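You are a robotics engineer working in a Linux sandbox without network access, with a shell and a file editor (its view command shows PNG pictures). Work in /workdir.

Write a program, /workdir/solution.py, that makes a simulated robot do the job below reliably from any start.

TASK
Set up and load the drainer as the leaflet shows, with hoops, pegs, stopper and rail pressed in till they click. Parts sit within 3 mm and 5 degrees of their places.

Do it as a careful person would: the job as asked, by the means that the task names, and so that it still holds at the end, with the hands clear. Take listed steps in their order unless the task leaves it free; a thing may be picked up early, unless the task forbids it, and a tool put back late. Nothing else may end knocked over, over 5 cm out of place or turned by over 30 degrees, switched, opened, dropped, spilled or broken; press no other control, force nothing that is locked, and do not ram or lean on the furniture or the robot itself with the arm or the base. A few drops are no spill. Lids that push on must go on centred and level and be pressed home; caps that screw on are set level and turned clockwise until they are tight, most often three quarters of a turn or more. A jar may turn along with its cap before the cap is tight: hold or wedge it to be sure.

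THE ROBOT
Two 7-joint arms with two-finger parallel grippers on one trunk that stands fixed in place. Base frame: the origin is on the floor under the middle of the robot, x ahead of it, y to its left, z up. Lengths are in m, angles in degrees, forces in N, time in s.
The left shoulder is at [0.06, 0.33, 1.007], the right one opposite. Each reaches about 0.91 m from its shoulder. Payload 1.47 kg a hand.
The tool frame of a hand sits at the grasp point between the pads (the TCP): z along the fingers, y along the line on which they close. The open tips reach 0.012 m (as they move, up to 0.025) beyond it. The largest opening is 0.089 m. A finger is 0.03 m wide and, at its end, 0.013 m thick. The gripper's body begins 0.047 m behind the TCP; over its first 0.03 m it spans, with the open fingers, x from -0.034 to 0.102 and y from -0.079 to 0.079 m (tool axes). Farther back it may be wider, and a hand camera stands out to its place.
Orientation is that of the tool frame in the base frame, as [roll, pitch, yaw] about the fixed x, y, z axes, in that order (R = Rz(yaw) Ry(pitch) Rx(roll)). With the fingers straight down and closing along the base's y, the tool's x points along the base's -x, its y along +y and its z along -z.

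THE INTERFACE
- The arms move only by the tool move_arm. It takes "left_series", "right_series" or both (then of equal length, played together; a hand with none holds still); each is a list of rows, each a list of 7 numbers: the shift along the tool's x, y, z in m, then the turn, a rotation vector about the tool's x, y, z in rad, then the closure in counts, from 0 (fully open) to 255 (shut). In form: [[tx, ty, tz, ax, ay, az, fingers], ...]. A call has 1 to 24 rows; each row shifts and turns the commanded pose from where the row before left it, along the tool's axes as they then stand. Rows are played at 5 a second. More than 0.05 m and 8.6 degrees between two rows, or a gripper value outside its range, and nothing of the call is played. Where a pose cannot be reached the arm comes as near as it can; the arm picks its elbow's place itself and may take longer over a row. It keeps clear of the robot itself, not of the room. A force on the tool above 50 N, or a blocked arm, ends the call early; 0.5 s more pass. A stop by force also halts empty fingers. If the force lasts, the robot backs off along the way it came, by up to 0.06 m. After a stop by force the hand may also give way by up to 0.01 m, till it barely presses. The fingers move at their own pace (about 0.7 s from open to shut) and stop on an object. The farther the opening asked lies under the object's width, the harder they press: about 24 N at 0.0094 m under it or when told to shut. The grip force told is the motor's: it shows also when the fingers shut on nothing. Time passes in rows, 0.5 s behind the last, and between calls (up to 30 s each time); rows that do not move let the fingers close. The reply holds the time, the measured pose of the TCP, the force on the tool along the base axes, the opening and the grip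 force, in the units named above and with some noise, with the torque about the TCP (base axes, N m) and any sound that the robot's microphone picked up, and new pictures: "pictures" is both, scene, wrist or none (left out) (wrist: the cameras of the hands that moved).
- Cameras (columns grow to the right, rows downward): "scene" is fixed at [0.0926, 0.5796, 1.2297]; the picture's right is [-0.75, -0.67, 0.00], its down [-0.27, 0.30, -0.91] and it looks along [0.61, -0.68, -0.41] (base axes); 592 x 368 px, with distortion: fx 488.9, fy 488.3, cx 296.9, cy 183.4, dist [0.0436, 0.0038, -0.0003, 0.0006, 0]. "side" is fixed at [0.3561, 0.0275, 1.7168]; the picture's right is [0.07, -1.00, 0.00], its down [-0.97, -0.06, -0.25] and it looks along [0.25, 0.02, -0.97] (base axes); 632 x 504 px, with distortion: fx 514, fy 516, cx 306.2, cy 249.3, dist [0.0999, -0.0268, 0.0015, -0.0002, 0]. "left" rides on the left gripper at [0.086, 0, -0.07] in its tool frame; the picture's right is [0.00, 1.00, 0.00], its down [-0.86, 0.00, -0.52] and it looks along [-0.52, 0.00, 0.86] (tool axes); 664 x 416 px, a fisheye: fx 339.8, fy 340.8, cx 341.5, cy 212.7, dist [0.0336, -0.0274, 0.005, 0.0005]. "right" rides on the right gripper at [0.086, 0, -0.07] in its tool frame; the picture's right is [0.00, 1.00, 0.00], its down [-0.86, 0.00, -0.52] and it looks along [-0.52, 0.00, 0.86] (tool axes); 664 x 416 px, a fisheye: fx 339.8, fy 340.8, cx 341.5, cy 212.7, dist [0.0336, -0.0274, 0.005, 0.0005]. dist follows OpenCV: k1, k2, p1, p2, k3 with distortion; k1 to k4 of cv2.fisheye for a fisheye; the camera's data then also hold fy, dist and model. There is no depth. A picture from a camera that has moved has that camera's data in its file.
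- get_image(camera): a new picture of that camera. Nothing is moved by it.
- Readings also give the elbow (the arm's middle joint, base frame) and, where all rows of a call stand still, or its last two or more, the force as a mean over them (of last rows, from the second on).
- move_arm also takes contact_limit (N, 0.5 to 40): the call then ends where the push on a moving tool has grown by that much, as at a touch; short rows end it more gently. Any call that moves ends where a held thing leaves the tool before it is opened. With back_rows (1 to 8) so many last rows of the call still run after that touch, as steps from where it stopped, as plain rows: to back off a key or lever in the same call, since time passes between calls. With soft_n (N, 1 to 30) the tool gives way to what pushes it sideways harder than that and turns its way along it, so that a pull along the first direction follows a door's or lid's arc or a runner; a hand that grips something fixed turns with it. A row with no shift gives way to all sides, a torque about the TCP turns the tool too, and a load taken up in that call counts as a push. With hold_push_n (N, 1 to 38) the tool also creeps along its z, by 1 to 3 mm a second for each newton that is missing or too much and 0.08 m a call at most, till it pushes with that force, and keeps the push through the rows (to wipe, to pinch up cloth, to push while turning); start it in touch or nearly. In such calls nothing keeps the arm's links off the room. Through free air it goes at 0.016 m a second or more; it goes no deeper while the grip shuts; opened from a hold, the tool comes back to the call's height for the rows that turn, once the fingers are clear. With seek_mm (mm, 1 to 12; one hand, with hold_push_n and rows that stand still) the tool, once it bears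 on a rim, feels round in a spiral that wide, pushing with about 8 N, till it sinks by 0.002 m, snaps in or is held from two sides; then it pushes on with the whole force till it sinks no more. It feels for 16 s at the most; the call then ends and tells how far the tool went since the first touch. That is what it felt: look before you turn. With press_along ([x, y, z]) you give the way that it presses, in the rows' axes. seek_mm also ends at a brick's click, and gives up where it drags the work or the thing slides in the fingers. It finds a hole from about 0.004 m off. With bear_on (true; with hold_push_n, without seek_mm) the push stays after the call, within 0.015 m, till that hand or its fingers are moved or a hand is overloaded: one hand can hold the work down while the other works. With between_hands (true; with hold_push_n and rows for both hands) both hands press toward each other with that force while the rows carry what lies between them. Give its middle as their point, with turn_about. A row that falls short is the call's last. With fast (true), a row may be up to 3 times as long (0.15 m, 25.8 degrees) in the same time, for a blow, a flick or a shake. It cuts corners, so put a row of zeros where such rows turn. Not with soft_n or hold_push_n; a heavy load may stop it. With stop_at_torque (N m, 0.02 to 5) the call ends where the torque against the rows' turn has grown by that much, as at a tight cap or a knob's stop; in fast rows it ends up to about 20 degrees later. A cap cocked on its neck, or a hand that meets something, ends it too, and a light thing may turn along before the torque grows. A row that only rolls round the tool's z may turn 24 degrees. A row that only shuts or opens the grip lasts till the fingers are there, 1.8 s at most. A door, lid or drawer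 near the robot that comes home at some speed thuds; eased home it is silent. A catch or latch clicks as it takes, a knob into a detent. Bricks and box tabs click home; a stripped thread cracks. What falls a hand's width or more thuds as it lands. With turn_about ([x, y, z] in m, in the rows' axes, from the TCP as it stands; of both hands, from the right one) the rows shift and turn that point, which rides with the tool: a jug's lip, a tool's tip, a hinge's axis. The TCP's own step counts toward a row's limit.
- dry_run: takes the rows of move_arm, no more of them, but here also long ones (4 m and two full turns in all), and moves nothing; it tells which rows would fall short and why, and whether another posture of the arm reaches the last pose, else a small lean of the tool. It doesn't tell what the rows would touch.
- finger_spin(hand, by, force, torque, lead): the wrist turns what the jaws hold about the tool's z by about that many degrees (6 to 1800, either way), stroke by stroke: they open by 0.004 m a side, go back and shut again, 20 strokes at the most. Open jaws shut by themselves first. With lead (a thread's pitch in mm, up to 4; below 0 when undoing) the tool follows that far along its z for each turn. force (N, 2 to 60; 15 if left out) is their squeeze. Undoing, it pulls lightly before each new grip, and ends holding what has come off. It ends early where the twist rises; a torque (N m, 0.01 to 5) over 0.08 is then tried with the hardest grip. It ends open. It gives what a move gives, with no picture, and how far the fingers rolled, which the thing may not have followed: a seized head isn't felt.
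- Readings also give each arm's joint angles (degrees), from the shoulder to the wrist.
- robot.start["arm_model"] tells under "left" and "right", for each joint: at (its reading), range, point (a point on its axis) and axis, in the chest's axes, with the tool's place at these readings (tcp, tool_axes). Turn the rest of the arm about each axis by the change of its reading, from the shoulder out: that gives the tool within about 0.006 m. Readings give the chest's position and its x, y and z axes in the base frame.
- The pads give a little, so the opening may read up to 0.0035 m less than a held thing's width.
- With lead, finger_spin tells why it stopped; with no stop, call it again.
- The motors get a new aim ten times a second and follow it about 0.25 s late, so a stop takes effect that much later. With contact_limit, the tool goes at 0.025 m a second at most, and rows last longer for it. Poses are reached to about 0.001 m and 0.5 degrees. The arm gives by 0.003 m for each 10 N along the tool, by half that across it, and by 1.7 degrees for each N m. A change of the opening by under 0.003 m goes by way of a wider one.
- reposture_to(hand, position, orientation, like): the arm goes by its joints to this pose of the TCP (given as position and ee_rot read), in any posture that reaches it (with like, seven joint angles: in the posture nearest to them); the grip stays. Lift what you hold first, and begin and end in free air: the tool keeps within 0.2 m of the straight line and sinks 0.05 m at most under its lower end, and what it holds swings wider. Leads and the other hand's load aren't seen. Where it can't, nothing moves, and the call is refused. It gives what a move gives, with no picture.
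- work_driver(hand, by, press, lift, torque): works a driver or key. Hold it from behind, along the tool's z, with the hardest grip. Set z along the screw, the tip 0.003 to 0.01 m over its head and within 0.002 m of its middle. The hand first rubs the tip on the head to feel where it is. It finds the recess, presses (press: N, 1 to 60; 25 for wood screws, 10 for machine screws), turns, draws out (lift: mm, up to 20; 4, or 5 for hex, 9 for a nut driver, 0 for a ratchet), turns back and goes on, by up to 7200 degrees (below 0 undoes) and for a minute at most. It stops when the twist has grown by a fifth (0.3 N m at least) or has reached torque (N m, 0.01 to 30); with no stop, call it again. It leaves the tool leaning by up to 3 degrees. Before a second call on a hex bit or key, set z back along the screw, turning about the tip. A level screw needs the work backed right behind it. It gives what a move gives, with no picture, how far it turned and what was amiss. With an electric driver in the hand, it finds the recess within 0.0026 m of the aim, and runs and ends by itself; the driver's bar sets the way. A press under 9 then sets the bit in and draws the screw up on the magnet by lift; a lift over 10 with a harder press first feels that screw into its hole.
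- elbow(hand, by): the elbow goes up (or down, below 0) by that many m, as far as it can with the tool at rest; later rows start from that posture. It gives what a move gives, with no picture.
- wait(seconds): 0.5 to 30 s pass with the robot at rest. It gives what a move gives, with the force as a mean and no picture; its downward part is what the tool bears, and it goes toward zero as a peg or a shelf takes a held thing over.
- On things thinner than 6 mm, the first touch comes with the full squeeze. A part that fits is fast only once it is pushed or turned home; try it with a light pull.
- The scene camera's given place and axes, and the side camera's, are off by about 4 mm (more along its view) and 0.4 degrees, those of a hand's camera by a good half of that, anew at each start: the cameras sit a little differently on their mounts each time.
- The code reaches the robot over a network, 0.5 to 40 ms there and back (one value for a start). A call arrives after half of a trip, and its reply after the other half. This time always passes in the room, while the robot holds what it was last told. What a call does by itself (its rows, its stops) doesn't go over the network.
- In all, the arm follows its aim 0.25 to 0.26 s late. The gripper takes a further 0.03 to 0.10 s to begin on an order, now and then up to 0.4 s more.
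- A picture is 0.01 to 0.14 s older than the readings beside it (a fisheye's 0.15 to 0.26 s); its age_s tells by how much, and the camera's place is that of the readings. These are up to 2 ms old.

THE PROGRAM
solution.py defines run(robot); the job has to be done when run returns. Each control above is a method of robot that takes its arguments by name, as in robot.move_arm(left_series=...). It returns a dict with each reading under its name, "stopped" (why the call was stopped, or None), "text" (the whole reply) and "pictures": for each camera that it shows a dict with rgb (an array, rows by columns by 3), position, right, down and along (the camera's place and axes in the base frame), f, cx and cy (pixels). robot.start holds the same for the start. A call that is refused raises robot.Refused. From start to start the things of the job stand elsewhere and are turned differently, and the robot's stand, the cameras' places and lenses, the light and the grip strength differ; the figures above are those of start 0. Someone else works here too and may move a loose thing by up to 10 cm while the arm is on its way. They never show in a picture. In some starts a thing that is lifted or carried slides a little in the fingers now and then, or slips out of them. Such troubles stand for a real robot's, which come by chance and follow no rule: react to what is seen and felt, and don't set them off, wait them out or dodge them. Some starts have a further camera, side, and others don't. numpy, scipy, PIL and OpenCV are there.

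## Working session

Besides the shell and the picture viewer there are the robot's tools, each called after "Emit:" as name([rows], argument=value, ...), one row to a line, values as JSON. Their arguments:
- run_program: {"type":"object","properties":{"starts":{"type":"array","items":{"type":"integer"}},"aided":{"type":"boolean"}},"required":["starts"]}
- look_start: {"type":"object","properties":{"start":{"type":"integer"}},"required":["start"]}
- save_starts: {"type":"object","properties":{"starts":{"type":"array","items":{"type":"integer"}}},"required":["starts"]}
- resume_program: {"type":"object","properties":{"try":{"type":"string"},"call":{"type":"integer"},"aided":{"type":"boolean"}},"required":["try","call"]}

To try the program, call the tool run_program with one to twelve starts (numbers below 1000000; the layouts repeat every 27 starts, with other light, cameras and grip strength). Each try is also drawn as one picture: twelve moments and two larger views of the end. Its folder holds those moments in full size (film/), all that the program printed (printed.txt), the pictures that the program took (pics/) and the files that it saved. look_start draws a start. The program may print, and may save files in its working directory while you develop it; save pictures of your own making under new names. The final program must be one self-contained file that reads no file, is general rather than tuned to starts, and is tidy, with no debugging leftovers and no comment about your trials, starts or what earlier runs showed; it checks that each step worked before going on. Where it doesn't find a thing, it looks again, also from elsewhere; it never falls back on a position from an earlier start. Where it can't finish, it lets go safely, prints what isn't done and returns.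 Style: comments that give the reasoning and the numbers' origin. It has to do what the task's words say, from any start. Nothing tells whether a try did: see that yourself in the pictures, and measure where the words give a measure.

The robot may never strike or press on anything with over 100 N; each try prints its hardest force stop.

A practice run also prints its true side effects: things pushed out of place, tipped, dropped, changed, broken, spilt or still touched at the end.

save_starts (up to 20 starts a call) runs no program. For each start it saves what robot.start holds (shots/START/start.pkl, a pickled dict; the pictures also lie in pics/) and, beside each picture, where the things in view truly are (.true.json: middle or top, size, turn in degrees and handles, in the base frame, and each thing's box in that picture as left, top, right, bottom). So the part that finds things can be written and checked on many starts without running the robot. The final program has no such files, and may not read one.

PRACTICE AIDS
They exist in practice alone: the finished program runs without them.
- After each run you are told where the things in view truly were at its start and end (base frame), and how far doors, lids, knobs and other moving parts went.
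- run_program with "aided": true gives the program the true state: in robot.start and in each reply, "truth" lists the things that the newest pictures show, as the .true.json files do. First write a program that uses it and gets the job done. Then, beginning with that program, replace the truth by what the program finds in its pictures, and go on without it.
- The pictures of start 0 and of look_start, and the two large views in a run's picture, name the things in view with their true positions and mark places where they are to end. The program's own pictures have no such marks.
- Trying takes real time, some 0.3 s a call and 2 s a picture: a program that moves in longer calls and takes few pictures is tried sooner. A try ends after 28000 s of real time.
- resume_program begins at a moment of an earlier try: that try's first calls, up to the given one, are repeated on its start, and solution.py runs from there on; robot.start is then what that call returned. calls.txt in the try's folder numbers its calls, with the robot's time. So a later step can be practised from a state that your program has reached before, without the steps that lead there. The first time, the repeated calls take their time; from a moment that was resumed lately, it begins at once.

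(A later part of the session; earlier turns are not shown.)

```bash
cd /workdir && sed -n 380,800p src/6_job.py
```

```text
        It can slide and turn between the pads, but they centre and square it
        better than a camera can see. A saucer's wall and the divider's head have some play.
        """
        thing, axes = arm.load, arm.pose[:3, :3]
        pads = arm.pose @ at(z=0.015)
        lever, (play, twist) = thing.middle - pads[:3, 3], {SAUCERS: (0.7, 0.7), DIVIDERS: (0.3, 1.2)}.get(thing.kind, (0.01, 0.01))
        near, far = (doubt((shift, play, shift), (twist * turn, turn, twist * turn), axes, lever)
                     for shift, turn in ((0.8, 1.0), (3, 4)))
        downhill = axes[2, 1] * axes[:, 1] - EZ
        slid = [shifted(pads @ about(EY, turn) @ inverse(pads) @ thing.pose, drop * MM * downhill)
                for drop, turn in ((0, 0), (7, 0), (0, 9), (0, -9), (-7, 0), (14, 0), (4, 20), (4, -20))]
        seen = (self.confirm(thing, views, [(thing.pose, near, 8)] + [(place, far, 18) for place in slid])
                or self.confirm(thing, views, [(thing.pose, doubt(3, 4, axes, lever), 18)]))
        if seen:
            fit({thing: near}, views, self.things, 6)
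        arm.hold = inverse(arm.pose) @ thing.pose
        return seen or length(traces([thing], views, self.things)) < 25     # the pads hide too much to tell

    def find_base(self, views, sure=False):
        """Keep track of the base, which a press may shove a little.

        The survey places it to 0.2 mm, 250 readings only to 0.6 mm and 0.25 degrees. So a small
        change is taken over in part, and a large one only after two more pictures.
        """
        base = self.holder_of(self.steps[0])
        known, there = base.pose, self.still_there(base, views)
        readings, (distance, angle) = length(traces([base], views, self.things)), apart(known, base.pose)
        if there and distance < 1.5 * MM and angle < 0.6:
            self.put(base, between(known, base.pose, readings / (readings + 500)))
        elif not sure:
            self.put(base, known)
            self.find_base(views + self.look_round(base.middle, 2), sure=True)
        elif not there:
            self.find_again(base)
            raise Trouble("the base is not where it had been")

    def locate(self, step, views):
        """Refit a part that has been put in; tells whether it sits within the task's 3 mm and 5 degrees."""
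        thing, (goal, axes) = step.part, self.goal_of(step)
        there = thing.twin_of(goal)
        # Its seat leaves it little play, and that steadies the fit. A rail that is unclicked leans.
        seated = [(there @ step.sag, doubt(*step.play, axes), 8)]
        if step.kind is RAILS:
            seated += [(there @ about(EY, lean), doubt(0.5, 1.2), 8) for lean in (-7.5, 7.5, -4, 4)]
        seen = (self.confirm(thing, views, seated)
                or self.confirm(thing, views, [(thing.pose, doubt(3, 3), 16), (there, doubt(6, 6), 24)]))
        distance, angle = thing.misfit(goal)
        # Nothing centres a glass, so it must keep the limit by the error of this measurement too.
        good = seen and distance < (2.2 if step.kind is GLASSES else 3) * MM and angle < (2.5 if step.clicks else 5)
        if good and step.clicks:        # then it sits exactly on its seat
            self.put(thing, goal)
        return good

    def check(self, step, views):
        """Make sure that a part sits in its place; a doubt is settled by two more pictures."""
        thing = step.part
        if self.locate(step, views):
            return
        views = views + self.look_round(thing.middle, 2)
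        if self.locate(step, views):
            return
        there = self.still_there(thing, views)
        if step.clicks:
            self.fast.discard(thing)
            self.shaken.add(thing)
        if not (there and step.kind is RAILS):
            step.part = None
        if not there:
            self.find_again(thing)
        raise Trouble(f"the {thing.kind.name} does not sit in its place")

    def review(self):
        """Look at the drainer from three sides and check the rail and the load, for one part may nudge another."""
        views = self.look_round(self.holder_of(self.steps[0]).middle)
        self.find_base(views)
        for step in self.steps:
            if step.part and (step.kind is RAILS or not step.clicks):
                self.check(step, views)

    def check_holders(self, step, views):
        """Make sure of the base, and of the parts that are to carry this one."""
        if step.holder is TRAY:
            return self.find_base(views)
        below = next(other for other in self.steps if other.kind is step.holder)
        self.check_holders(below, views)
        self.check(below, views)

    def height_left(self, arm, step):
        return arm.load.pose[2, 3] - self.goal_of(step)[0][2, 3]

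    def aim(self, arm, step, aside):
        """Bring the held thing to the end of its entry, aside of it the way it fits tightest; tells whether it is there."""
        goal, axes = self.goal_of(step)
        final = shifted(arm.load.twin_of(goal @ step.slant) @ inverse(arm.hold), aside * axes @ step.tight)
        stations = shifted(final, step.entry[1:] @ axes.T)
        nose = apply(arm.hold, np.array([0, 0, 72 * MM * (step.kind is CUPS)]))    # its foot, or the lip of the cup's hook
        return not arm.home_in(stations, nose)

    def land(self, arm, step):
        """Let the held thing down till it bears; tells whether it got in."""
        # Short rows where it enters and where it lands, for the arm stops 0.25 s late.
        top = step.entry[-1, 2] / MM
        heights = top - np.r_[np.arange(1, 13, 0.9), np.arange(15, 120, 3.5)]
        heights = np.r_[heights[heights > 5], np.arange(3.6, -6.1, -1.2)]
        arm.play(shifted(arm.aim, (heights[:, None] - top) * MM * EZ), contact_limit=2.5 if step.clicks else 2)
        if step.clicks and self.height_left(arm, step) > SEATED:
            # It stands on the socket's rim. A harder push than this would turn it between the pads.
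            arm.command(np.zeros((5, 6)), hold_push_n=4, seek_mm=3, press_along=(-arm.pose[2, :3]).tolist())
        return self.height_left(arm, step) < SEATED

    def sink(self, arm, step, height, force):
        """Let the held thing down to a height above its seat; gives the height that it has then."""
        way = (height - self.height_left(arm, step)) * self.goal_of(step)[1][:, 2]
        arm.play(line(arm.aim, shifted(arm.aim, way), 0.03), contact_limit=force)
        return self.height_left(arm, step)

    def hang(self, arm, step):
        """Let the cup down to a millimetre above the bar: to bear on it would pry at the rail."""
        height = self.sink(arm, step, 0.9 * MM, 3)
        if 1.6 * MM < height < SEATED:
            height = self.sink(arm, step, 1.0 * MM, 3)
        return height < SEATED

    def slide_in(self, arm, step):
        """Set the divider 10 mm into its groove, which takes it from there: a hand that guided it on would pry too."""
        return self.sink(arm, step, step.drop, 2) < 72 * MM

    def tilt_in(self, arm, step):
        """Let the saucer down between the hoops, and right it just above the ledges."""
        upright = arm.load.twin_of(self.goal_of(step)[0] @ tipped(0.5, 2)) @ inverse(arm.hold)
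        if self.sink(arm, step, 12 * MM, 3) < 16 * MM and not arm.feel(shifted(upright, 3 * MM * EZ)):
            arm.play(line(arm.aim, shifted(upright, -6 * MM * EZ), 1.2 * MM), contact_limit=2)
        return self.height_left(arm, step) < SEATED

    def press(self, arm):
        """Press the held part home, unless it has clicked already. It takes 8 to 10 N, and slips at 18."""
        if arm.load not in self.fast:
            arm.play(line(arm.aim, shifted(arm.aim, -0.028 * EZ), 2.5 * MM), contact_limit=13)

    def click_again(self, arm, step, tool):
        """Grip a part that stands unclicked in its socket, press it and let go, till it stays clicked.

        A part that is held under strain does not click, or pops loose as the fingers open.
        """
        for _ in range(6):
            if step.part in self.fast:
                return
            arm.feel(tool)
            arm.steady(tool, np.eye(3) / (0.5 * MM, 0.5 * MM, 2 * MM))
            arm.jaws(0)
            arm.take(step.part, inverse(arm.pose) @ step.part.twin_of(self.goal_of(step)[0]))
            self.press(arm)
            arm.let_go(arm.width + SPARE_TO_LEAVE)
        self.shaken |= {step.part} - self.fast

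    def reseat(self, step):
        """Click the rail home again, whatever hangs on it, by the top of a post.

        The fingers keep 3 mm from the cup, and open wide enough for a post that leans by 16 mm.
        """
        def grips():
            return np.array([self.goal_of(step)[0] @ twin @ at(0, 55 * MM, 108 * MM + tip_reach(5 * MM)) @ about(EZ, turn) @ DOWN
                             for twin in RAILS.twins for turn in (90, -90)])

        choices = [(strain, arm, k, posture) for arm in self.arms for k, grip in enumerate(grips())
                   for posture, strain in zip(*arm.postures(hover_over(grip)))]
        _, arm, k, posture = min(choices, key=lambda choice: choice[0])
        self.travel(arm, hover_over(grips()[k]), posture)
        arm.jaws(0.05)
        self.find_base(self.look(arm))
        self.click_again(arm, step, grips()[k])
        self.leave(arm)
        if step.part in self.shaken:
            step.part = None
            raise Trouble("the rail will not click where it stands")
        self.put(step.part, self.goal_of(step)[0])
        self.review()

    def set_down(self, arm, step):
        """Set the held thing down in the place over which it is, and check it."""
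        lower = {CUPS: self.hang, DIVIDERS: self.slide_in, SAUCERS: self.tilt_in}.get(step.kind, self.land)
        for aside in (0,) if step.clicks else (0, 0.7, -0.7, 0, 1.3, -1.3):    # a socket is felt for anyway
            views = self.show(arm, step.kind is DIVIDERS)
            if not self.find_in_hand(arm, views):
                raise Trouble(f"the {step.kind.name} cannot be made out in the hand")
            self.check_holders(step, views)
            above, unclicked = arm.pose, self.shaken - {arm.load}
            if (self.aim(arm, step, aside * MM) and self.shaken - {arm.load} == unclicked
                    and lower(arm, step) and self.shaken - {arm.load} == unclicked):
                break
            arm.move(line(arm.aim, shifted(arm.aim, (above - arm.aim)[2, 3] * EZ), 0.03))
            arm.move(line(arm.aim, above, 0.01))
            if self.shaken - {arm.load} != unclicked:
                raise Trouble(f"the {step.kind.name} has unclicked a part")
        else:
            raise Trouble(f"the {step.kind.name} will not go into its place")
        seated = shifted(arm.pose, (arm.load.twin_of(self.goal_of(step)[0]) - arm.load.pose)[:3, 3] * (1, 1, 0))
        if step.clicks:
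            self.press(arm)
        step.part, self.holders[arm.load] = arm.load, self.holder_of(step)
        arm.let_go(arm.width + SPARE_TO_LEAVE)
        if step.clicks:
            self.click_again(arm, step, seated)
        self.leave(arm)
        views = self.look(*self.arms)
        if self.shaken - unclicked:
            raise Trouble("a part has come unclicked")
        self.check_holders(step, views)
        self.check(step, views)

    def free_places(self, thing, count):
        """Poses in which a thing can rest on the board with the most room round it. A saucer needs its rack."""
        if thing.kind is SAUCERS:
            return np.array([rack @ twin for rack in self.racks() for twin in SAUCERS.twins if not any(
                t is not thing and np.linalg.norm(t.middle - apply(rack, SAUCER.middle)) < 0.03 for t in self.things)])
        spots = self.board.pose @ pose(place=lattice(np.arange(-0.26, 0.27, 0.02), np.arange(-0.08, 0.03, 0.02), (0,)))
        points = np.vstack([apply(t.pose, t.shape.points) for t in self.things if t is not thing])
        points = points[points[:, 2] > self.board.pose[2, 3] + 3 * MM]
        room = np.array([np.linalg.norm(points[:, :2] - spot[:2, 3], axis=1).min() for spot in spots])
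        places = []
        for _ in range(count):
            spot = spots[np.argmax(room)]
            room[apart(spots, spot)[0] < 0.08] = 0
            stances = thing.kind.stances[:1 if thing.kind in (CUPS, GLASSES) else 2]
            places += [spot @ about(EZ, heading) @ stance for stance in stances
                       for heading in range(0, 1 if thing.kind.round and stance[2, 2] > 0.9 else 360, 30)]
        places, others = np.array(places), [t for t in self.obstacles(thing)]
        return places[gaps(thing.shape, shifted(places, 5 * MM * EZ), others, 4 * MM) >= 4 * MM]

    def pick_up(self, step):
        """Take the part for a step in a grip that will do for its place; gives the arm, if it holds it."""
        loose = [t for t in self.all_of(step.kind) if all(t is not s.part for s in self.steps)] or [self.seek(step.kind)]
        if not loose[0]:
            raise Trouble(f"no {step.kind.name} is to be seen")
        loose = [t for t in loose if t.misfit(self.goal_of(step)[0])[0] < 0.02] or loose    # one that is there goes first
        thing, grip = min(((thing, self.plan(thing, *self.ends_of(step))) for thing in loose),
                          key=lambda choice: choice[1].cost if choice[1] else np.inf)
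        # The very tips of the fingers hold a thing well enough to shift it, but may lose it as it is turned upright.
        risky = grip and grip.depth < SHALLOW and thing.pose[2, 2] < 0.7
        if (not grip or risky and step.detours < 2) and self.turn_round(thing, step):
            step.detours += 1
            return None
        if not grip:
            self.make_room(thing)
            raise Trouble(f"no grip on the {thing.kind.name} was within reach")
        self.fetch(thing, grip)
        return grip.arm

    def in_the_way(self, step):
        """What later steps have put on or against the place of this one, in their order."""
        later = dict.fromkeys(s.kind for s in self.steps[self.steps.index(step):] if not (s.clicks or s.kind is step.kind))
        pile = [Thing(step.kind, self.goal_of(step)[0])]
        for thing in [t for kind in later for t in self.all_of(kind) if t in self.holders]:
            if gaps(thing.shape, thing.pose[None], pile, 0.012)[0] < 0.012:
                pile.append(thing)
        return pile[1:]

    def take_away(self, thing):
        """Take a loaded part off the drainer again. An unclicked part leans under it, so both are found anew."""
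        views = self.look_round(thing.middle, 2)
        for part in [*self.shaken, *(t for t in self.all_of(CUPS) if t in self.holders), thing]:
            self.still_there(part, views)
        if not self.move_aside(thing, self.free_places(thing, 3)):
            self.make_room(thing)
            raise Trouble(f"no grip on the {thing.kind.name} was within reach")

    def do(self, step):
        """One try at a step."""
        arm, pile = next((arm for arm in self.arms if arm.load), None), self.in_the_way(step)
        if arm and (pile or step.part or arm.load.kind is not step.kind):
            self.lay_down(arm, self.free_places(arm.load, 3))
        elif step.part:
            self.reseat(step)
        elif pile:
            self.take_away(pile[-1])
        elif arm := arm or self.pick_up(step):
            self.carry(arm, *self.ends_of(step))
            self.set_down(arm, step)

    def turn_round(self, thing, step):
        """No single grip serves both ends: lay the thing down so that one does."""
        places, lies, extra = self.free_places(thing, 2), thing.pose, []
        for thing.pose in places:
            onward = self.plan(thing, *self.ends_of(step))
            extra.append(onward.cost if onward else np.inf)
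        thing.pose, extra = lies, np.array(extra)
        good = extra < extra.min(initial=np.inf) + 2
        return self.move_aside(thing, places[good], extra[good])

    def move_aside(self, thing, places, extra=0.0):
        """Carry a thing to one of the places; tells whether a grip for that was within reach."""
        grip = len(places) and self.plan(thing, places, self.lift_for(thing), extra)
        if grip:
            self.fetch(thing, grip)
            self.lay_down(grip.arm, places)
        return bool(grip)

    def make_room(self, thing):
        """No grip reaches a thing. Move its nearest loose neighbour away; failing that, make sure of how it lies."""
        if thing.kind.round:        # its grips are tried at other angles next time
            thing.pose = thing.pose @ about(EZ, 11)
        near = {t: gaps(t.shape, t.pose[None], [thing], 0.1)[0] for t in self.things
                if t.kind in (CUPS, DIVIDERS, STOPPERS, GLASSES) and t is not thing and t not in self.holders}
        near = sorted((t for t in near if near[t] < 0.1), key=near.get)
        if not any(self.move_aside(t, self.free_places(t, 3)) for t in near) and thing not in self.holders:
            self.find_again(thing)

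    def lift_for(self, thing):
        """How far above the board a carry ends; a saucer must clear its 65 mm rack."""
        return (0.085 if thing.kind is SAUCERS else 0.025) * EZ

    def lay_down(self, arm, places):
        """Put the held thing on the board, in the easiest of the places."""
        thing, lift = arm.load, self.lift_for(arm.load)
        place = self.carry(arm, places, lift)
        self.find_in_hand(arm, self.show(arm))
        for aside in (0, 0.8, -0.8, 1.6, -1.6):     # a rack is only 2 mm wider than a saucer
            final = shifted(thing.twin_of(place) @ inverse(arm.hold), aside * MM * self.board.pose[:3, 0])
            arm.move(line(arm.aim, shifted(arm.aim, (shifted(final, lift) - arm.aim)[2, 3] * EZ)))
            arm.steady(shifted(final, lift - 0.012 * EZ), np.eye(3) / (0.6 * MM, 0.6 * MM, 2 * MM))
            if not arm.feel(shifted(final, 6 * MM * EZ)):
                arm.play(line(arm.aim, shifted(final, -0.01 * EZ), 1.5 * MM), contact_limit=2.5)
            if (arm.pose - final)[2, 3] < 0.012:
                break
        arm.let_go(arm.width + SPARE_TO_LEAVE)
        self.leave(arm)

    def recover(self, patience):
        """Find what a hand has lost, and lay down what it has held through more troubles than patience."""
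        for arm in self.arms:
            thing = arm.load
            if thing and arm.has_lost_it():
                arm.load = None
                arm.play(line(arm.aim, shifted(arm.aim, 0.05 * EZ)))
                self.find_again(thing, arm.taken_from)
            elif thing and arm.troubles > patience:
                self.lay_down(arm, self.free_places(thing, 3))

    def next_step(self):
        """The first step whose part is not, or no longer, in its place. Only the rail is clicked again where it stands."""
        for step in self.steps:
            if step.part not in self.holders or step.part in self.shaken and step.kind is not RAILS:
                step.part = None
        return next((step for step in self.steps if not step.part or step.part in self.shaken), None)

    def work(self):
        self.survey()
        for _ in range(6 * len(self.steps)):
            step = self.next_step()
            self.setbacks = step.failures if step else 0
            if self.setbacks > 9:
                return
            try:
                self.recover(1)
                if not step:
                    return self.review()
                self.do(step)
            except Exception as trouble:    # a refused call or a fit that breaks down also calls for a new try
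                print(f"{step.kind.name if step else 'review'}: {trouble}")
                if step:
                    step.failures += 1
                for arm in self.arms:
                    arm.troubles += 1

    def finish(self):
        self.recover(-1)
        for arm in self.arms:
            self.park(arm)


def run(robot):
    job = Job(robot)
    for stage in (job.work, job.finish):
        try:
            stage()
        except Exception as trouble:
            print(trouble)
    undone = [step.kind.name for step in job.steps if not step.part]
    print("Not done: " + ", ".join(undone) if undone else "The drainer is set up and loaded.")
```

```bash
cd /workdir && cat src/5_moves.py
```

```text
# ---------------------------------------------------------------- planning and moving

DOWN = about(EX, 180)       # fingers down, camera on the far side
BACK_OFF, RISE = 0.025, 0.045   # the hand leaves a grip along its fingers, then upward
SPARE_TO_TAKE, SPARE_TO_LEAVE = (12 * MM, 7 * MM), 7 * MM    # opening beyond the part's width
HEADROOM = 0.06             # a hand that holds something keeps that much higher
# How far the finger tips reach past the gripped point, and what a shallow grip costs.
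DEPTHS = [(12 * MM, 0), (9 * MM, 0.1), (6 * MM, 0.3), (4 * MM, 0.6), (3 * MM, 0.9), (2 * MM, 1.4), (1 * MM, 2)]


def hover_over(tool):
    return shifted(tool @ at(z=-BACK_OFF), RISE * EZ)


def aimed(eyes, target, headings):
    """Camera poses at the eyes that look at the target; the picture's top points to the heading."""
    along = unit(np.asarray(target) - eyes)
    right = unit(np.cross(along, spin(np.radians(headings)[..., None] * EZ)[..., 0]))
    return pose(np.stack(np.broadcast_arrays(right, np.cross(along, right), along), -1), eyes)


def unlike(views, target):
    """A dislike of the directions from which a target has been seen: one view tells little of depth."""
    seen = unit(np.array([view.camera[:3, 3] for view in views]).reshape(-1, 3) - target)
    return lambda rays: 3 * np.sum((rays @ seen.T) ** 4, 1)


def effort(a, b):
    """What it costs to go from one posture to another; a quarter turn of one joint costs 0.4."""
    return 0.16 * np.sum((a - b) ** 2, -1)


Grip = collections.namedtuple("Grip", "arm hold width spare depth cost posture")   # hold: the thing in the tool frame


class Mover:
    """Moves the two arms among the things that are known."""

    def __init__(self, robot):
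        self.robot, self.board = robot, None
        self.arms = [Arm(robot, side, self.listen) for side in ("left", "right")]
        self.things, self.room = [], []
        self.fast, self.shaken = set(), set()   # parts that have clicked, and that may have come loose again
        self.clicks, self.bystanders = 0, []    # snaps less pops; parts that were near the last pop, but not blamed
        self.setbacks, self.dice = 0, np.random.default_rng(0)      # failures of the step in hand
        self.blocked = []                       # grips on the way to which the hand met something

    def listen(self, reply):
        """A snap is a part going home, a pop one coming loose."""
        heard = " ".join(text for text in reply["text"].splitlines() if text.startswith("heard"))
        for sound in re.findall("snap|pop", heard):
            held = {arm.load for arm in self.arms if arm.load and arm.load.kind in CLICKING}
            parts, nearest = self.suspects()
            self.clicks += 1 if sound == "snap" else -1
            if sound == "snap":
                self.fast |= held or parts
                self.shaken -= held or parts
            elif not parts & self.shaken:       # a suspect that was fast after all pops as it is gripped
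                self.fast -= parts
                self.shaken |= parts
                self.bystanders = [part for part in nearest if part in self.fast][:2]
        # Fewer clicks than parts that are thought fast: the blame for the last pop goes on to the next nearest.
        while len(self.fast) > self.clicks and self.bystanders:
            part = self.bystanders.pop(0)
            self.fast.discard(part)
            self.shaken.add(part)
        self.clicks = max(self.clicks, len(self.fast))

    def suspects(self):
        """The clicked parts that a hand may just have pushed, itself or through loose things; and all, nearest first."""
        clicked, found = self.fast | self.shaken, set()
        others = [thing for thing in self.things if thing.kind not in (TRAY, PARTS_BOARD)]
        pushers = [(arm.shape, arm.trail) for arm in self.arms]
        for shape, places in pushers:
            for thing in [t for t in others if gaps(shape, places, [t], 6 * MM).min() < 6 * MM]:
                others.remove(thing)
                if thing in clicked:
                    found.add(thing)
                else:
                    pushers.append((thing.shape, thing.pose[None]))
        nearest = sorted(clicked, key=lambda part: min(gaps(*pusher, [part], 1.0).min() for pusher in pushers))
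        return found or set(nearest[:1]), nearest

    def other(self, arm):
        return self.arms[arm is self.arms[0]]

    def leeway(self, arm, joints):
        """How near the other arm this one may come on a way from the posture: if it is too near, hardly nearer."""
        return min(arm.distance_to(self.other(arm), joints) - 0.01, 0)

    def dither(self, costs):
        """Blur the costs of a choice, so that what has failed twice is not chosen again and again."""
        return costs + 0.5 * max(self.setbacks - 1, 0) * self.dice.random(costs.shape)

    def obstacles(self, but=None):
        return [thing for thing in self.things + self.room if thing is not but]

    def route(self, arm, start, joints, goal, posture, hand, load=None, hold=None, slants=(0, 0)):
        """The lowest way up, across and down that is clear: its poses and postures, or None.

        On the way across the tool turns as it would if every joint went evenly
        to its new angle. That takes the way round that the joints' ranges allow.
        High up the arm reaches less far, so it may have to climb, after 7 cm, or come down at a slant.
        """
        step, turn, margin = (0.03, 6, 0.014) if load else (0.04, 7.5, 0.022)
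        turns = arm.forward(np.linspace(joints, posture, 21))[0]
        count = int(max(apart(start, goal)[0] / step, 20 * apart(turns[:-1], turns[1:])[1].max() / turn)) + 2
        direct = pose(arm.forward(np.linspace(joints, posture, count))[0][:, :3, :3],
                      np.linspace(start[:3, 3], goal[:3, 3], count))
        direct[0], direct[-1] = start, goal
        obstacles = self.obstacles(load)
        for lift in (0, 0.02, 0.04, 0.06, 0.08, 0.10, 0.125, 0.15, 0.18, 0.22, 0.26):
            across = direct.copy()
            across[:, 2, 3] = np.maximum(direct[:, 2, 3], direct[:, 2, 3].min() + lift)
            knee = shifted(start, min((across[0] - start)[2, 3], 0.07 if slants[0] else 1) * EZ)
            across[:, 0, 3] -= np.linspace(*slants * (across[[0, -1]] - [knee, goal])[:, 2, 3], count)
            climb, descent = line(knee, across[0], step, turn)[:-1], line(across[-1], goal, step, turn)
            exposed = np.concatenate([climb, across, descent] if slants[1] else [climb, across])
            if gaps(hand, exposed, obstacles, margin).min() < margin:
                continue
            if load and gaps(load.shape, exposed @ hold, obstacles, margin).min() < margin:
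                continue
            # The repeated poses at both corners keep the lagging arm from cutting them.
            path = np.concatenate([line(start, knee, step, turn), climb, across, across[-1:], descent])
            track = arm.track(path, joints)
            if len(track) < len(path):
                late = len(path) - len(track) < len(descent) + count / 2
                more = (slants[0], 0.7) if late else (0.7, slants[1])
                return self.route(arm, start, joints, goal, posture, hand, load, hold, more) if lift and more != slants else None
            if self.other(arm).load and arm.distance_to(self.other(arm), track) < self.leeway(arm, joints):
                continue
            forearm = arm.balls(track)[:, :len(arm.FOREARM)].reshape(-1, 3)
            if all(t.shape.nearest(apply(inverse(t.pose), forearm), 0.08) >= 0.08 for t in obstacles):
                return path, track
        return None

    def make_way(self, arm, track):
        """Send the other arm away if this one would come within 3 cm of it."""
        if arm.distance_to(self.other(arm), track) < 0.03 and not self.other(arm).load:
            self.park(self.other(arm))

    def follow_route(self, arm, path, track):
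        self.make_way(arm, track)
        arm.move(path)

    def rest_pose(self, arm):
        """Before its own shoulder, well above the table and out of the other arm's way."""
        return at(0.42, np.sign(arm.pivots[0, 1]) * 0.42, 1.05) @ about(EY, -15) @ DOWN

    def way_for(self, arm, start, joints, goal, posture):
        """A route for the hand as it is now, with whatever it holds."""
        return self.route(arm, start, joints, goal, posture, arm.shape, arm.load, arm.hold)

    def park(self, arm):
        rest = self.rest_pose(arm)
        postures, strains = arm.postures(rest)
        way = self.way_for(arm, arm.pose, arm.joints, rest, postures[np.argmin(strains)])
        if way and arm.distance_to(self.other(arm), way[1]) > 0:
            arm.move(way[0])
        else:
            self.withdraw(arm)
            arm.reposture(rest, postures[np.argmin(strains)])

    def withdraw(self, arm):
        """Up and back toward the arm's place of rest, as far as it gets without turning the tool."""
        back, ways = pose(arm.aim[:3, :3], self.rest_pose(arm)[:3, 3]), []
        partner, obstacles = self.other(arm), self.obstacles(arm.load)
        bodies = [(arm.shape, np.eye(4))] + ([(arm.load.shape, arm.hold)] if arm.load else [])
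        leeway = self.leeway(arm, arm.joints)
        for height in np.array([1.0, 0.97, 0.94, 0.91, 0.88, 0]) + HEADROOM * bool(arm.load):
            raised = shifted(arm.aim, max(height - arm.aim[2, 3], 0) * EZ)
            if not ways or all(gaps(shape, line(raised, back) @ hold, obstacles, 0.02).min() >= 0.02
                               for shape, hold in bodies):
                path = np.concatenate([line(arm.aim, raised), [raised], line(raised, back)])
                track = itertools.takewhile(lambda joints: arm.distance_to(partner, joints) > leeway,
                                            arm.track(path, arm.joints))
                ways.append([arm.aim, *path[:len(list(track))]])
        way = min(ways, key=lambda way: round(apart(way[-1], back)[0], 2))
        if apart(arm.aim, way[-1])[0] > 0.02:
            arm.play(np.array(way[1:]))

    def gates(self, arm, goal, posture):
        """Where a hand can set out from to reach a pose in about the given posture: (pose, joints).

        Rows cannot set the elbow. If it is wrong where the arm stands, the arm
        must first move by its joints, which it may do only well above the table.
        """
        way = self.way_for(arm, arm.pose, arm.joints, goal, posture)
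        if way and np.degrees(np.abs(way[1][-1] - posture)).max() < 25:
            yield arm.pose, arm.joints
        shoulder, partner = arm.pivots[0], self.other(arm)
        outward = shoulder + 0.48 * unit((goal[:3, 3] - shoulder) * (1, 1, 0))
        for x, y, _ in (outward, self.rest_pose(arm)[:3, 3], goal[:3, 3]):
            gate, joints = pose(goal[:3, :3], (x, y, max(goal[2, 3], 1.05 + HEADROOM * bool(arm.load)))), posture
            for station in line(goal, gate):
                joints = arm.solve(station, joints, 4)[0]
            if (np.isfinite(arm.strain(joints)) and not (partner.load and arm.distance_to(partner, joints) < 0.06)
                    and self.way_for(arm, gate, joints, goal, posture)):
                yield gate, joints

    def get_to(self, arm, goal, posture):
        """Bring a hand to a pose, in about the given posture; tells whether there was a way."""
        for gate, joints in self.gates(arm, goal, posture):
            if gate is not arm.pose:
                self.withdraw(arm)
                self.make_way(arm, np.linspace(arm.joints, joints, 20))
                if not arm.reposture(gate, joints):
                    continue
            way = self.way_for(arm, arm.pose, arm.joints, goal, posture)
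            if way:
                self.follow_route(arm, *way)
                return True
        return False

    def travel(self, arm, goal, posture):
        if not (self.get_to(arm, goal, posture) and arm.is_at(goal)):
            raise Trouble(f"the {arm.side} arm does not get where it is sent")

    def clearance(self, tool, width, spare, thing):
        """How near the hand comes to other things at a grip: open on the way there, shut above it."""
        rises = np.array([0, 0.02, 0.045, 0.08])[:, None] * EZ
        way_in = np.concatenate([[tool @ at(z=-BACK_OFF / 2)], shifted(tool @ at(z=-BACK_OFF), rises)])
        obstacles, least = self.obstacles(thing), 8 * MM
        for opening, places in ((width + spare, tool[None]), (width, shifted(tool, rises)), (width + spare, way_in)):
            if least > 0:
                least = gaps(hand_shape(round(opening / MM)), places, obstacles, least).min()
        return least

    def plan(self, thing, goals, lift, extra=0.0):
        """The best grip with which one arm can carry a thing to one of the goals, or None.

        lift is the offset from a goal at which the carrying ends; extra is a
        cost for each goal. Reach is worked out for all grips at once, the slower
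        collision checks only for those that may still beat the best so far.
        """
        kind, options = thing.kind, []
        nominal = kind.frames @ at(z=-0.015)
        for arm in self.arms:
            first, before = arm.postures(thing.pose @ nominal)
            last, after = arm.postures(goals[:, None] @ nominal)
            costs = before[:, :, None] + after[:, :, None] + effort(first[:, :, None], last[:, :, None])
            costs = costs.reshape(*costs.shape[:2], -1)
            least = self.dither(costs.min(-1)) + kind.costs + np.reshape(extra, (-1, 1))
            for k, g in np.argwhere(np.isfinite(least)):
                i, j = divmod(np.argmin(costs[k, g]), len(arm.SEEDS))
                options.append((least[k, g], arm, goals[k], g, first[g, i], last[k, g, j]))
        known = {}

        def squeeze(tool, width, spare):
            """What it costs to bring the hand that close to things; under 1 mm is too close."""
            key = (tool.round(4) + 0.0).tobytes(), width, spare
            if key not in known:
                tried = any(apart(tool, other)[0] < 0.01 and abs(tool[:3, 1] @ other[:3, 1]) > 0.93 for other in self.blocked)
                gap = 0 if tried else self.clearance(tool, width, spare, thing)
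                known[key] = 1.5 * (1 - gap / (8 * MM)) ** 2 if gap > 1 * MM else np.inf
            return known[key]

        best, failures = None, 0
        for cost, arm, goal, g, first, last in sorted(options, key=lambda option: option[0]):
            bound, choice, width = best.cost - 0.05 if best else np.inf, None, kind.widths[g]
            if cost >= bound or failures > 25:
                break
            for aside, (depth, shallow), (narrow, spare) in itertools.product(kind.asides, DEPTHS, enumerate(SPARE_TO_TAKE)):
                hold = at(x=aside, z=tip_reach(width) - depth) @ inverse(kind.frames[g])
                total = cost + shallow + 0.4 * narrow + 0.6 * bool(aside)
                if total < bound:
                    total += squeeze(thing.pose @ inverse(hold), width, spare)
                if total < bound:
                    total += squeeze(goal @ inverse(hold), width, SPARE_TO_LEAVE)
                if total < bound and all(hand_shape(round((width + s) / MM)).nearest(apply(hold, kind.shape.points), MM)
                                         >= MM for s in (spare, SPARE_TO_LEAVE)):
                    bound, choice = total, Grip(arm, hold, width, spare, depth, total, None)
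            if choice:
                tool = thing.pose @ inverse(choice.hold)
                first = arm.solve(tool, first, 6)[0]
                approach = arm.follow(line(tool, hover_over(tool)), first)
                if approach is not None and self.carriage(arm, tool, first, thing, choice.hold, width, goal, last, lift):
                    best = choice._replace(posture=approach[-1])
                else:
                    failures += 1
        return best

    def carriage(self, arm, tool, joints, thing, hold, width, goal, posture, lift):
        """The route of a held thing to its place above the goal, if the arm can also finish from there."""
        final = goal @ inverse(hold)
        above = shifted(final, lift)
        way = self.route(arm, tool, joints, above, arm.solve(above, posture, 8)[0],
                         hand_shape(round(width / MM)), thing, hold)
        if way and arm.follow(np.concatenate([line(above, final), line(final, hover_over(final))]), way[1][-1]) is not None:
            return way
        return None

    def carry(self, arm, goals, lift):
        """Carry what the arm holds to above the easiest of the goals, by rows alone if it can; gives that goal."""
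        finals = goals @ inverse(arm.hold)
        postures, strains = arm.postures(finals)
        costs = strains + effort(postures, arm.joints)
        least, choice = np.inf, None
        for k, seed in zip(*np.unravel_index(np.argsort(costs, None), costs.shape)):
            if costs[k, seed] >= least:
                break
            gap = self.clearance(finals[k], arm.width, SPARE_TO_LEAVE, arm.load)
            total = costs[k, seed] + 1.5 * (1 - gap / (8 * MM)) ** 2
            if gap > -2 * MM and total < least:     # the last of the way is felt, so a graze does no harm
                way = self.carriage(arm, arm.pose, arm.joints, arm.load, arm.hold, arm.width, goals[k], postures[k, seed], lift)
                if total + 3 * (not way) < least:
                    least, choice = total + 3 * (not way), (k, seed, way)
        if not choice:
            raise Trouble(f"there is no way to carry the {arm.load.kind.name}")
        k, seed, way = choice
        above = shifted(finals[k], lift)
        if way:
            self.follow_route(arm, *way)
        if not arm.is_at(above):
            self.travel(arm, above, arm.solve(above, postures[k, seed], 8)[0])
        return goals[k]

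    def hands(self):
        return [(arm.shape, arm.pose) for arm in self.arms]

    def vantage(self, arm, points, but, dislike):
        """The best pose from which an arm's camera sees the points: (cost, tool, posture).

        dislike gives a cost for each direction in which the camera may stand.
        """
        target = points.mean(0)
        ways = [(about(EZ, heading) @ about(EY, slope))[:3, 2]
                for heading in range(0, 360, 15) for slope in (20, 40, 55, 70, 80)]
        eyes = target + np.concatenate([np.array(ways) * distance for distance in (0.24, 0.30, 0.38)])
        tools = aimed(eyes[:, None], target, np.arange(0, 360, 45)).reshape(-1, 4, 4) @ inverse(arm.mount)
        tools = tools[tools[:, 2, 2] < -0.3]
        postures, strains = arm.postures(tools)
        costs = 0.5 * strains + effort(postures, arm.joints) + 0.4      # 0.4: for moving at all
        postures = np.vstack([arm.joints, postures[np.arange(len(tools)), costs.argmin(1)]])
        tools, costs = np.concatenate([[arm.pose], tools]), self.dither(np.r_[0, costs.min(1)])
        rays = (tools @ arm.mount)[:, :3, 3] - target
        costs += (np.linalg.norm(rays, axis=1) / 0.27) ** 2 + dislike(unit(rays))
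        partner = self.other(arm)
        blockers = [(t.shape, t.pose) for t in self.things if t is not but]
        alike = [(t.shape, t.pose) for t in self.things if but and t is not but and t.kind.colour == but.kind.colour]
        best, failures = (np.inf, None, None), 0
        for i in np.argsort(costs):
            if costs[i] >= best[0] or failures > 40:
                break
            if partner.load and arm.distance_to(partner, postures[i]) < 0.025:
                continue
            if gaps(arm.shape, tools[i:i + 1], self.obstacles(), 0.03)[0] < 0.03:
                continue
            sight = Sight(arm, tools[i], [(arm.shape, tools[i]), (partner.shape, partner.pose)])
            # Edges are faint before a background of their own colour.
            behind = 2.5 * points - 1.5 * sight.camera[:3, 3]
            total = costs[i] + 7 * (1 - np.mean(sight.shows(points, blockers) * (0.6 + 0.4 * sight.shows(behind, alike))))
            if total < best[0]:
                if i == 0 or any(self.gates(arm, tools[i], postures[i])):
                    best = (total, tools[i], postures[i])
                else:
                    failures += 1
        return best

    def face(self, arms, points, but, dislike):
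        """Bring the best placed of the arms to its vantage; gives that arm, or None."""
        for _ in range(2):      # the robot may leave the elbow elsewhere than it was asked to
            (cost, tool, posture), arm = min(((self.vantage(arm, points, but, dislike), arm) for arm in arms),
                                             key=lambda choice: choice[0][0])
            if np.isfinite(cost) and (apart(arm.pose, tool)[0] < MM or self.get_to(arm, tool, posture)):
                return arm
        return None

    def look(self, *arms):
        """A picture from each of the arms. A still row first: a picture is up to 0.26 s old."""
        reply = self.robot.move_arm(pictures="wrist", **{a.side + "_series": [[0] * 6 + [a.closure]] for a in arms})
        for arm in self.arms:
            arm.read(reply)
        self.listen(reply)
        return [View(reply["pictures"][arm.side]["rgb"], arm, self.hands()) for arm in arms]
```

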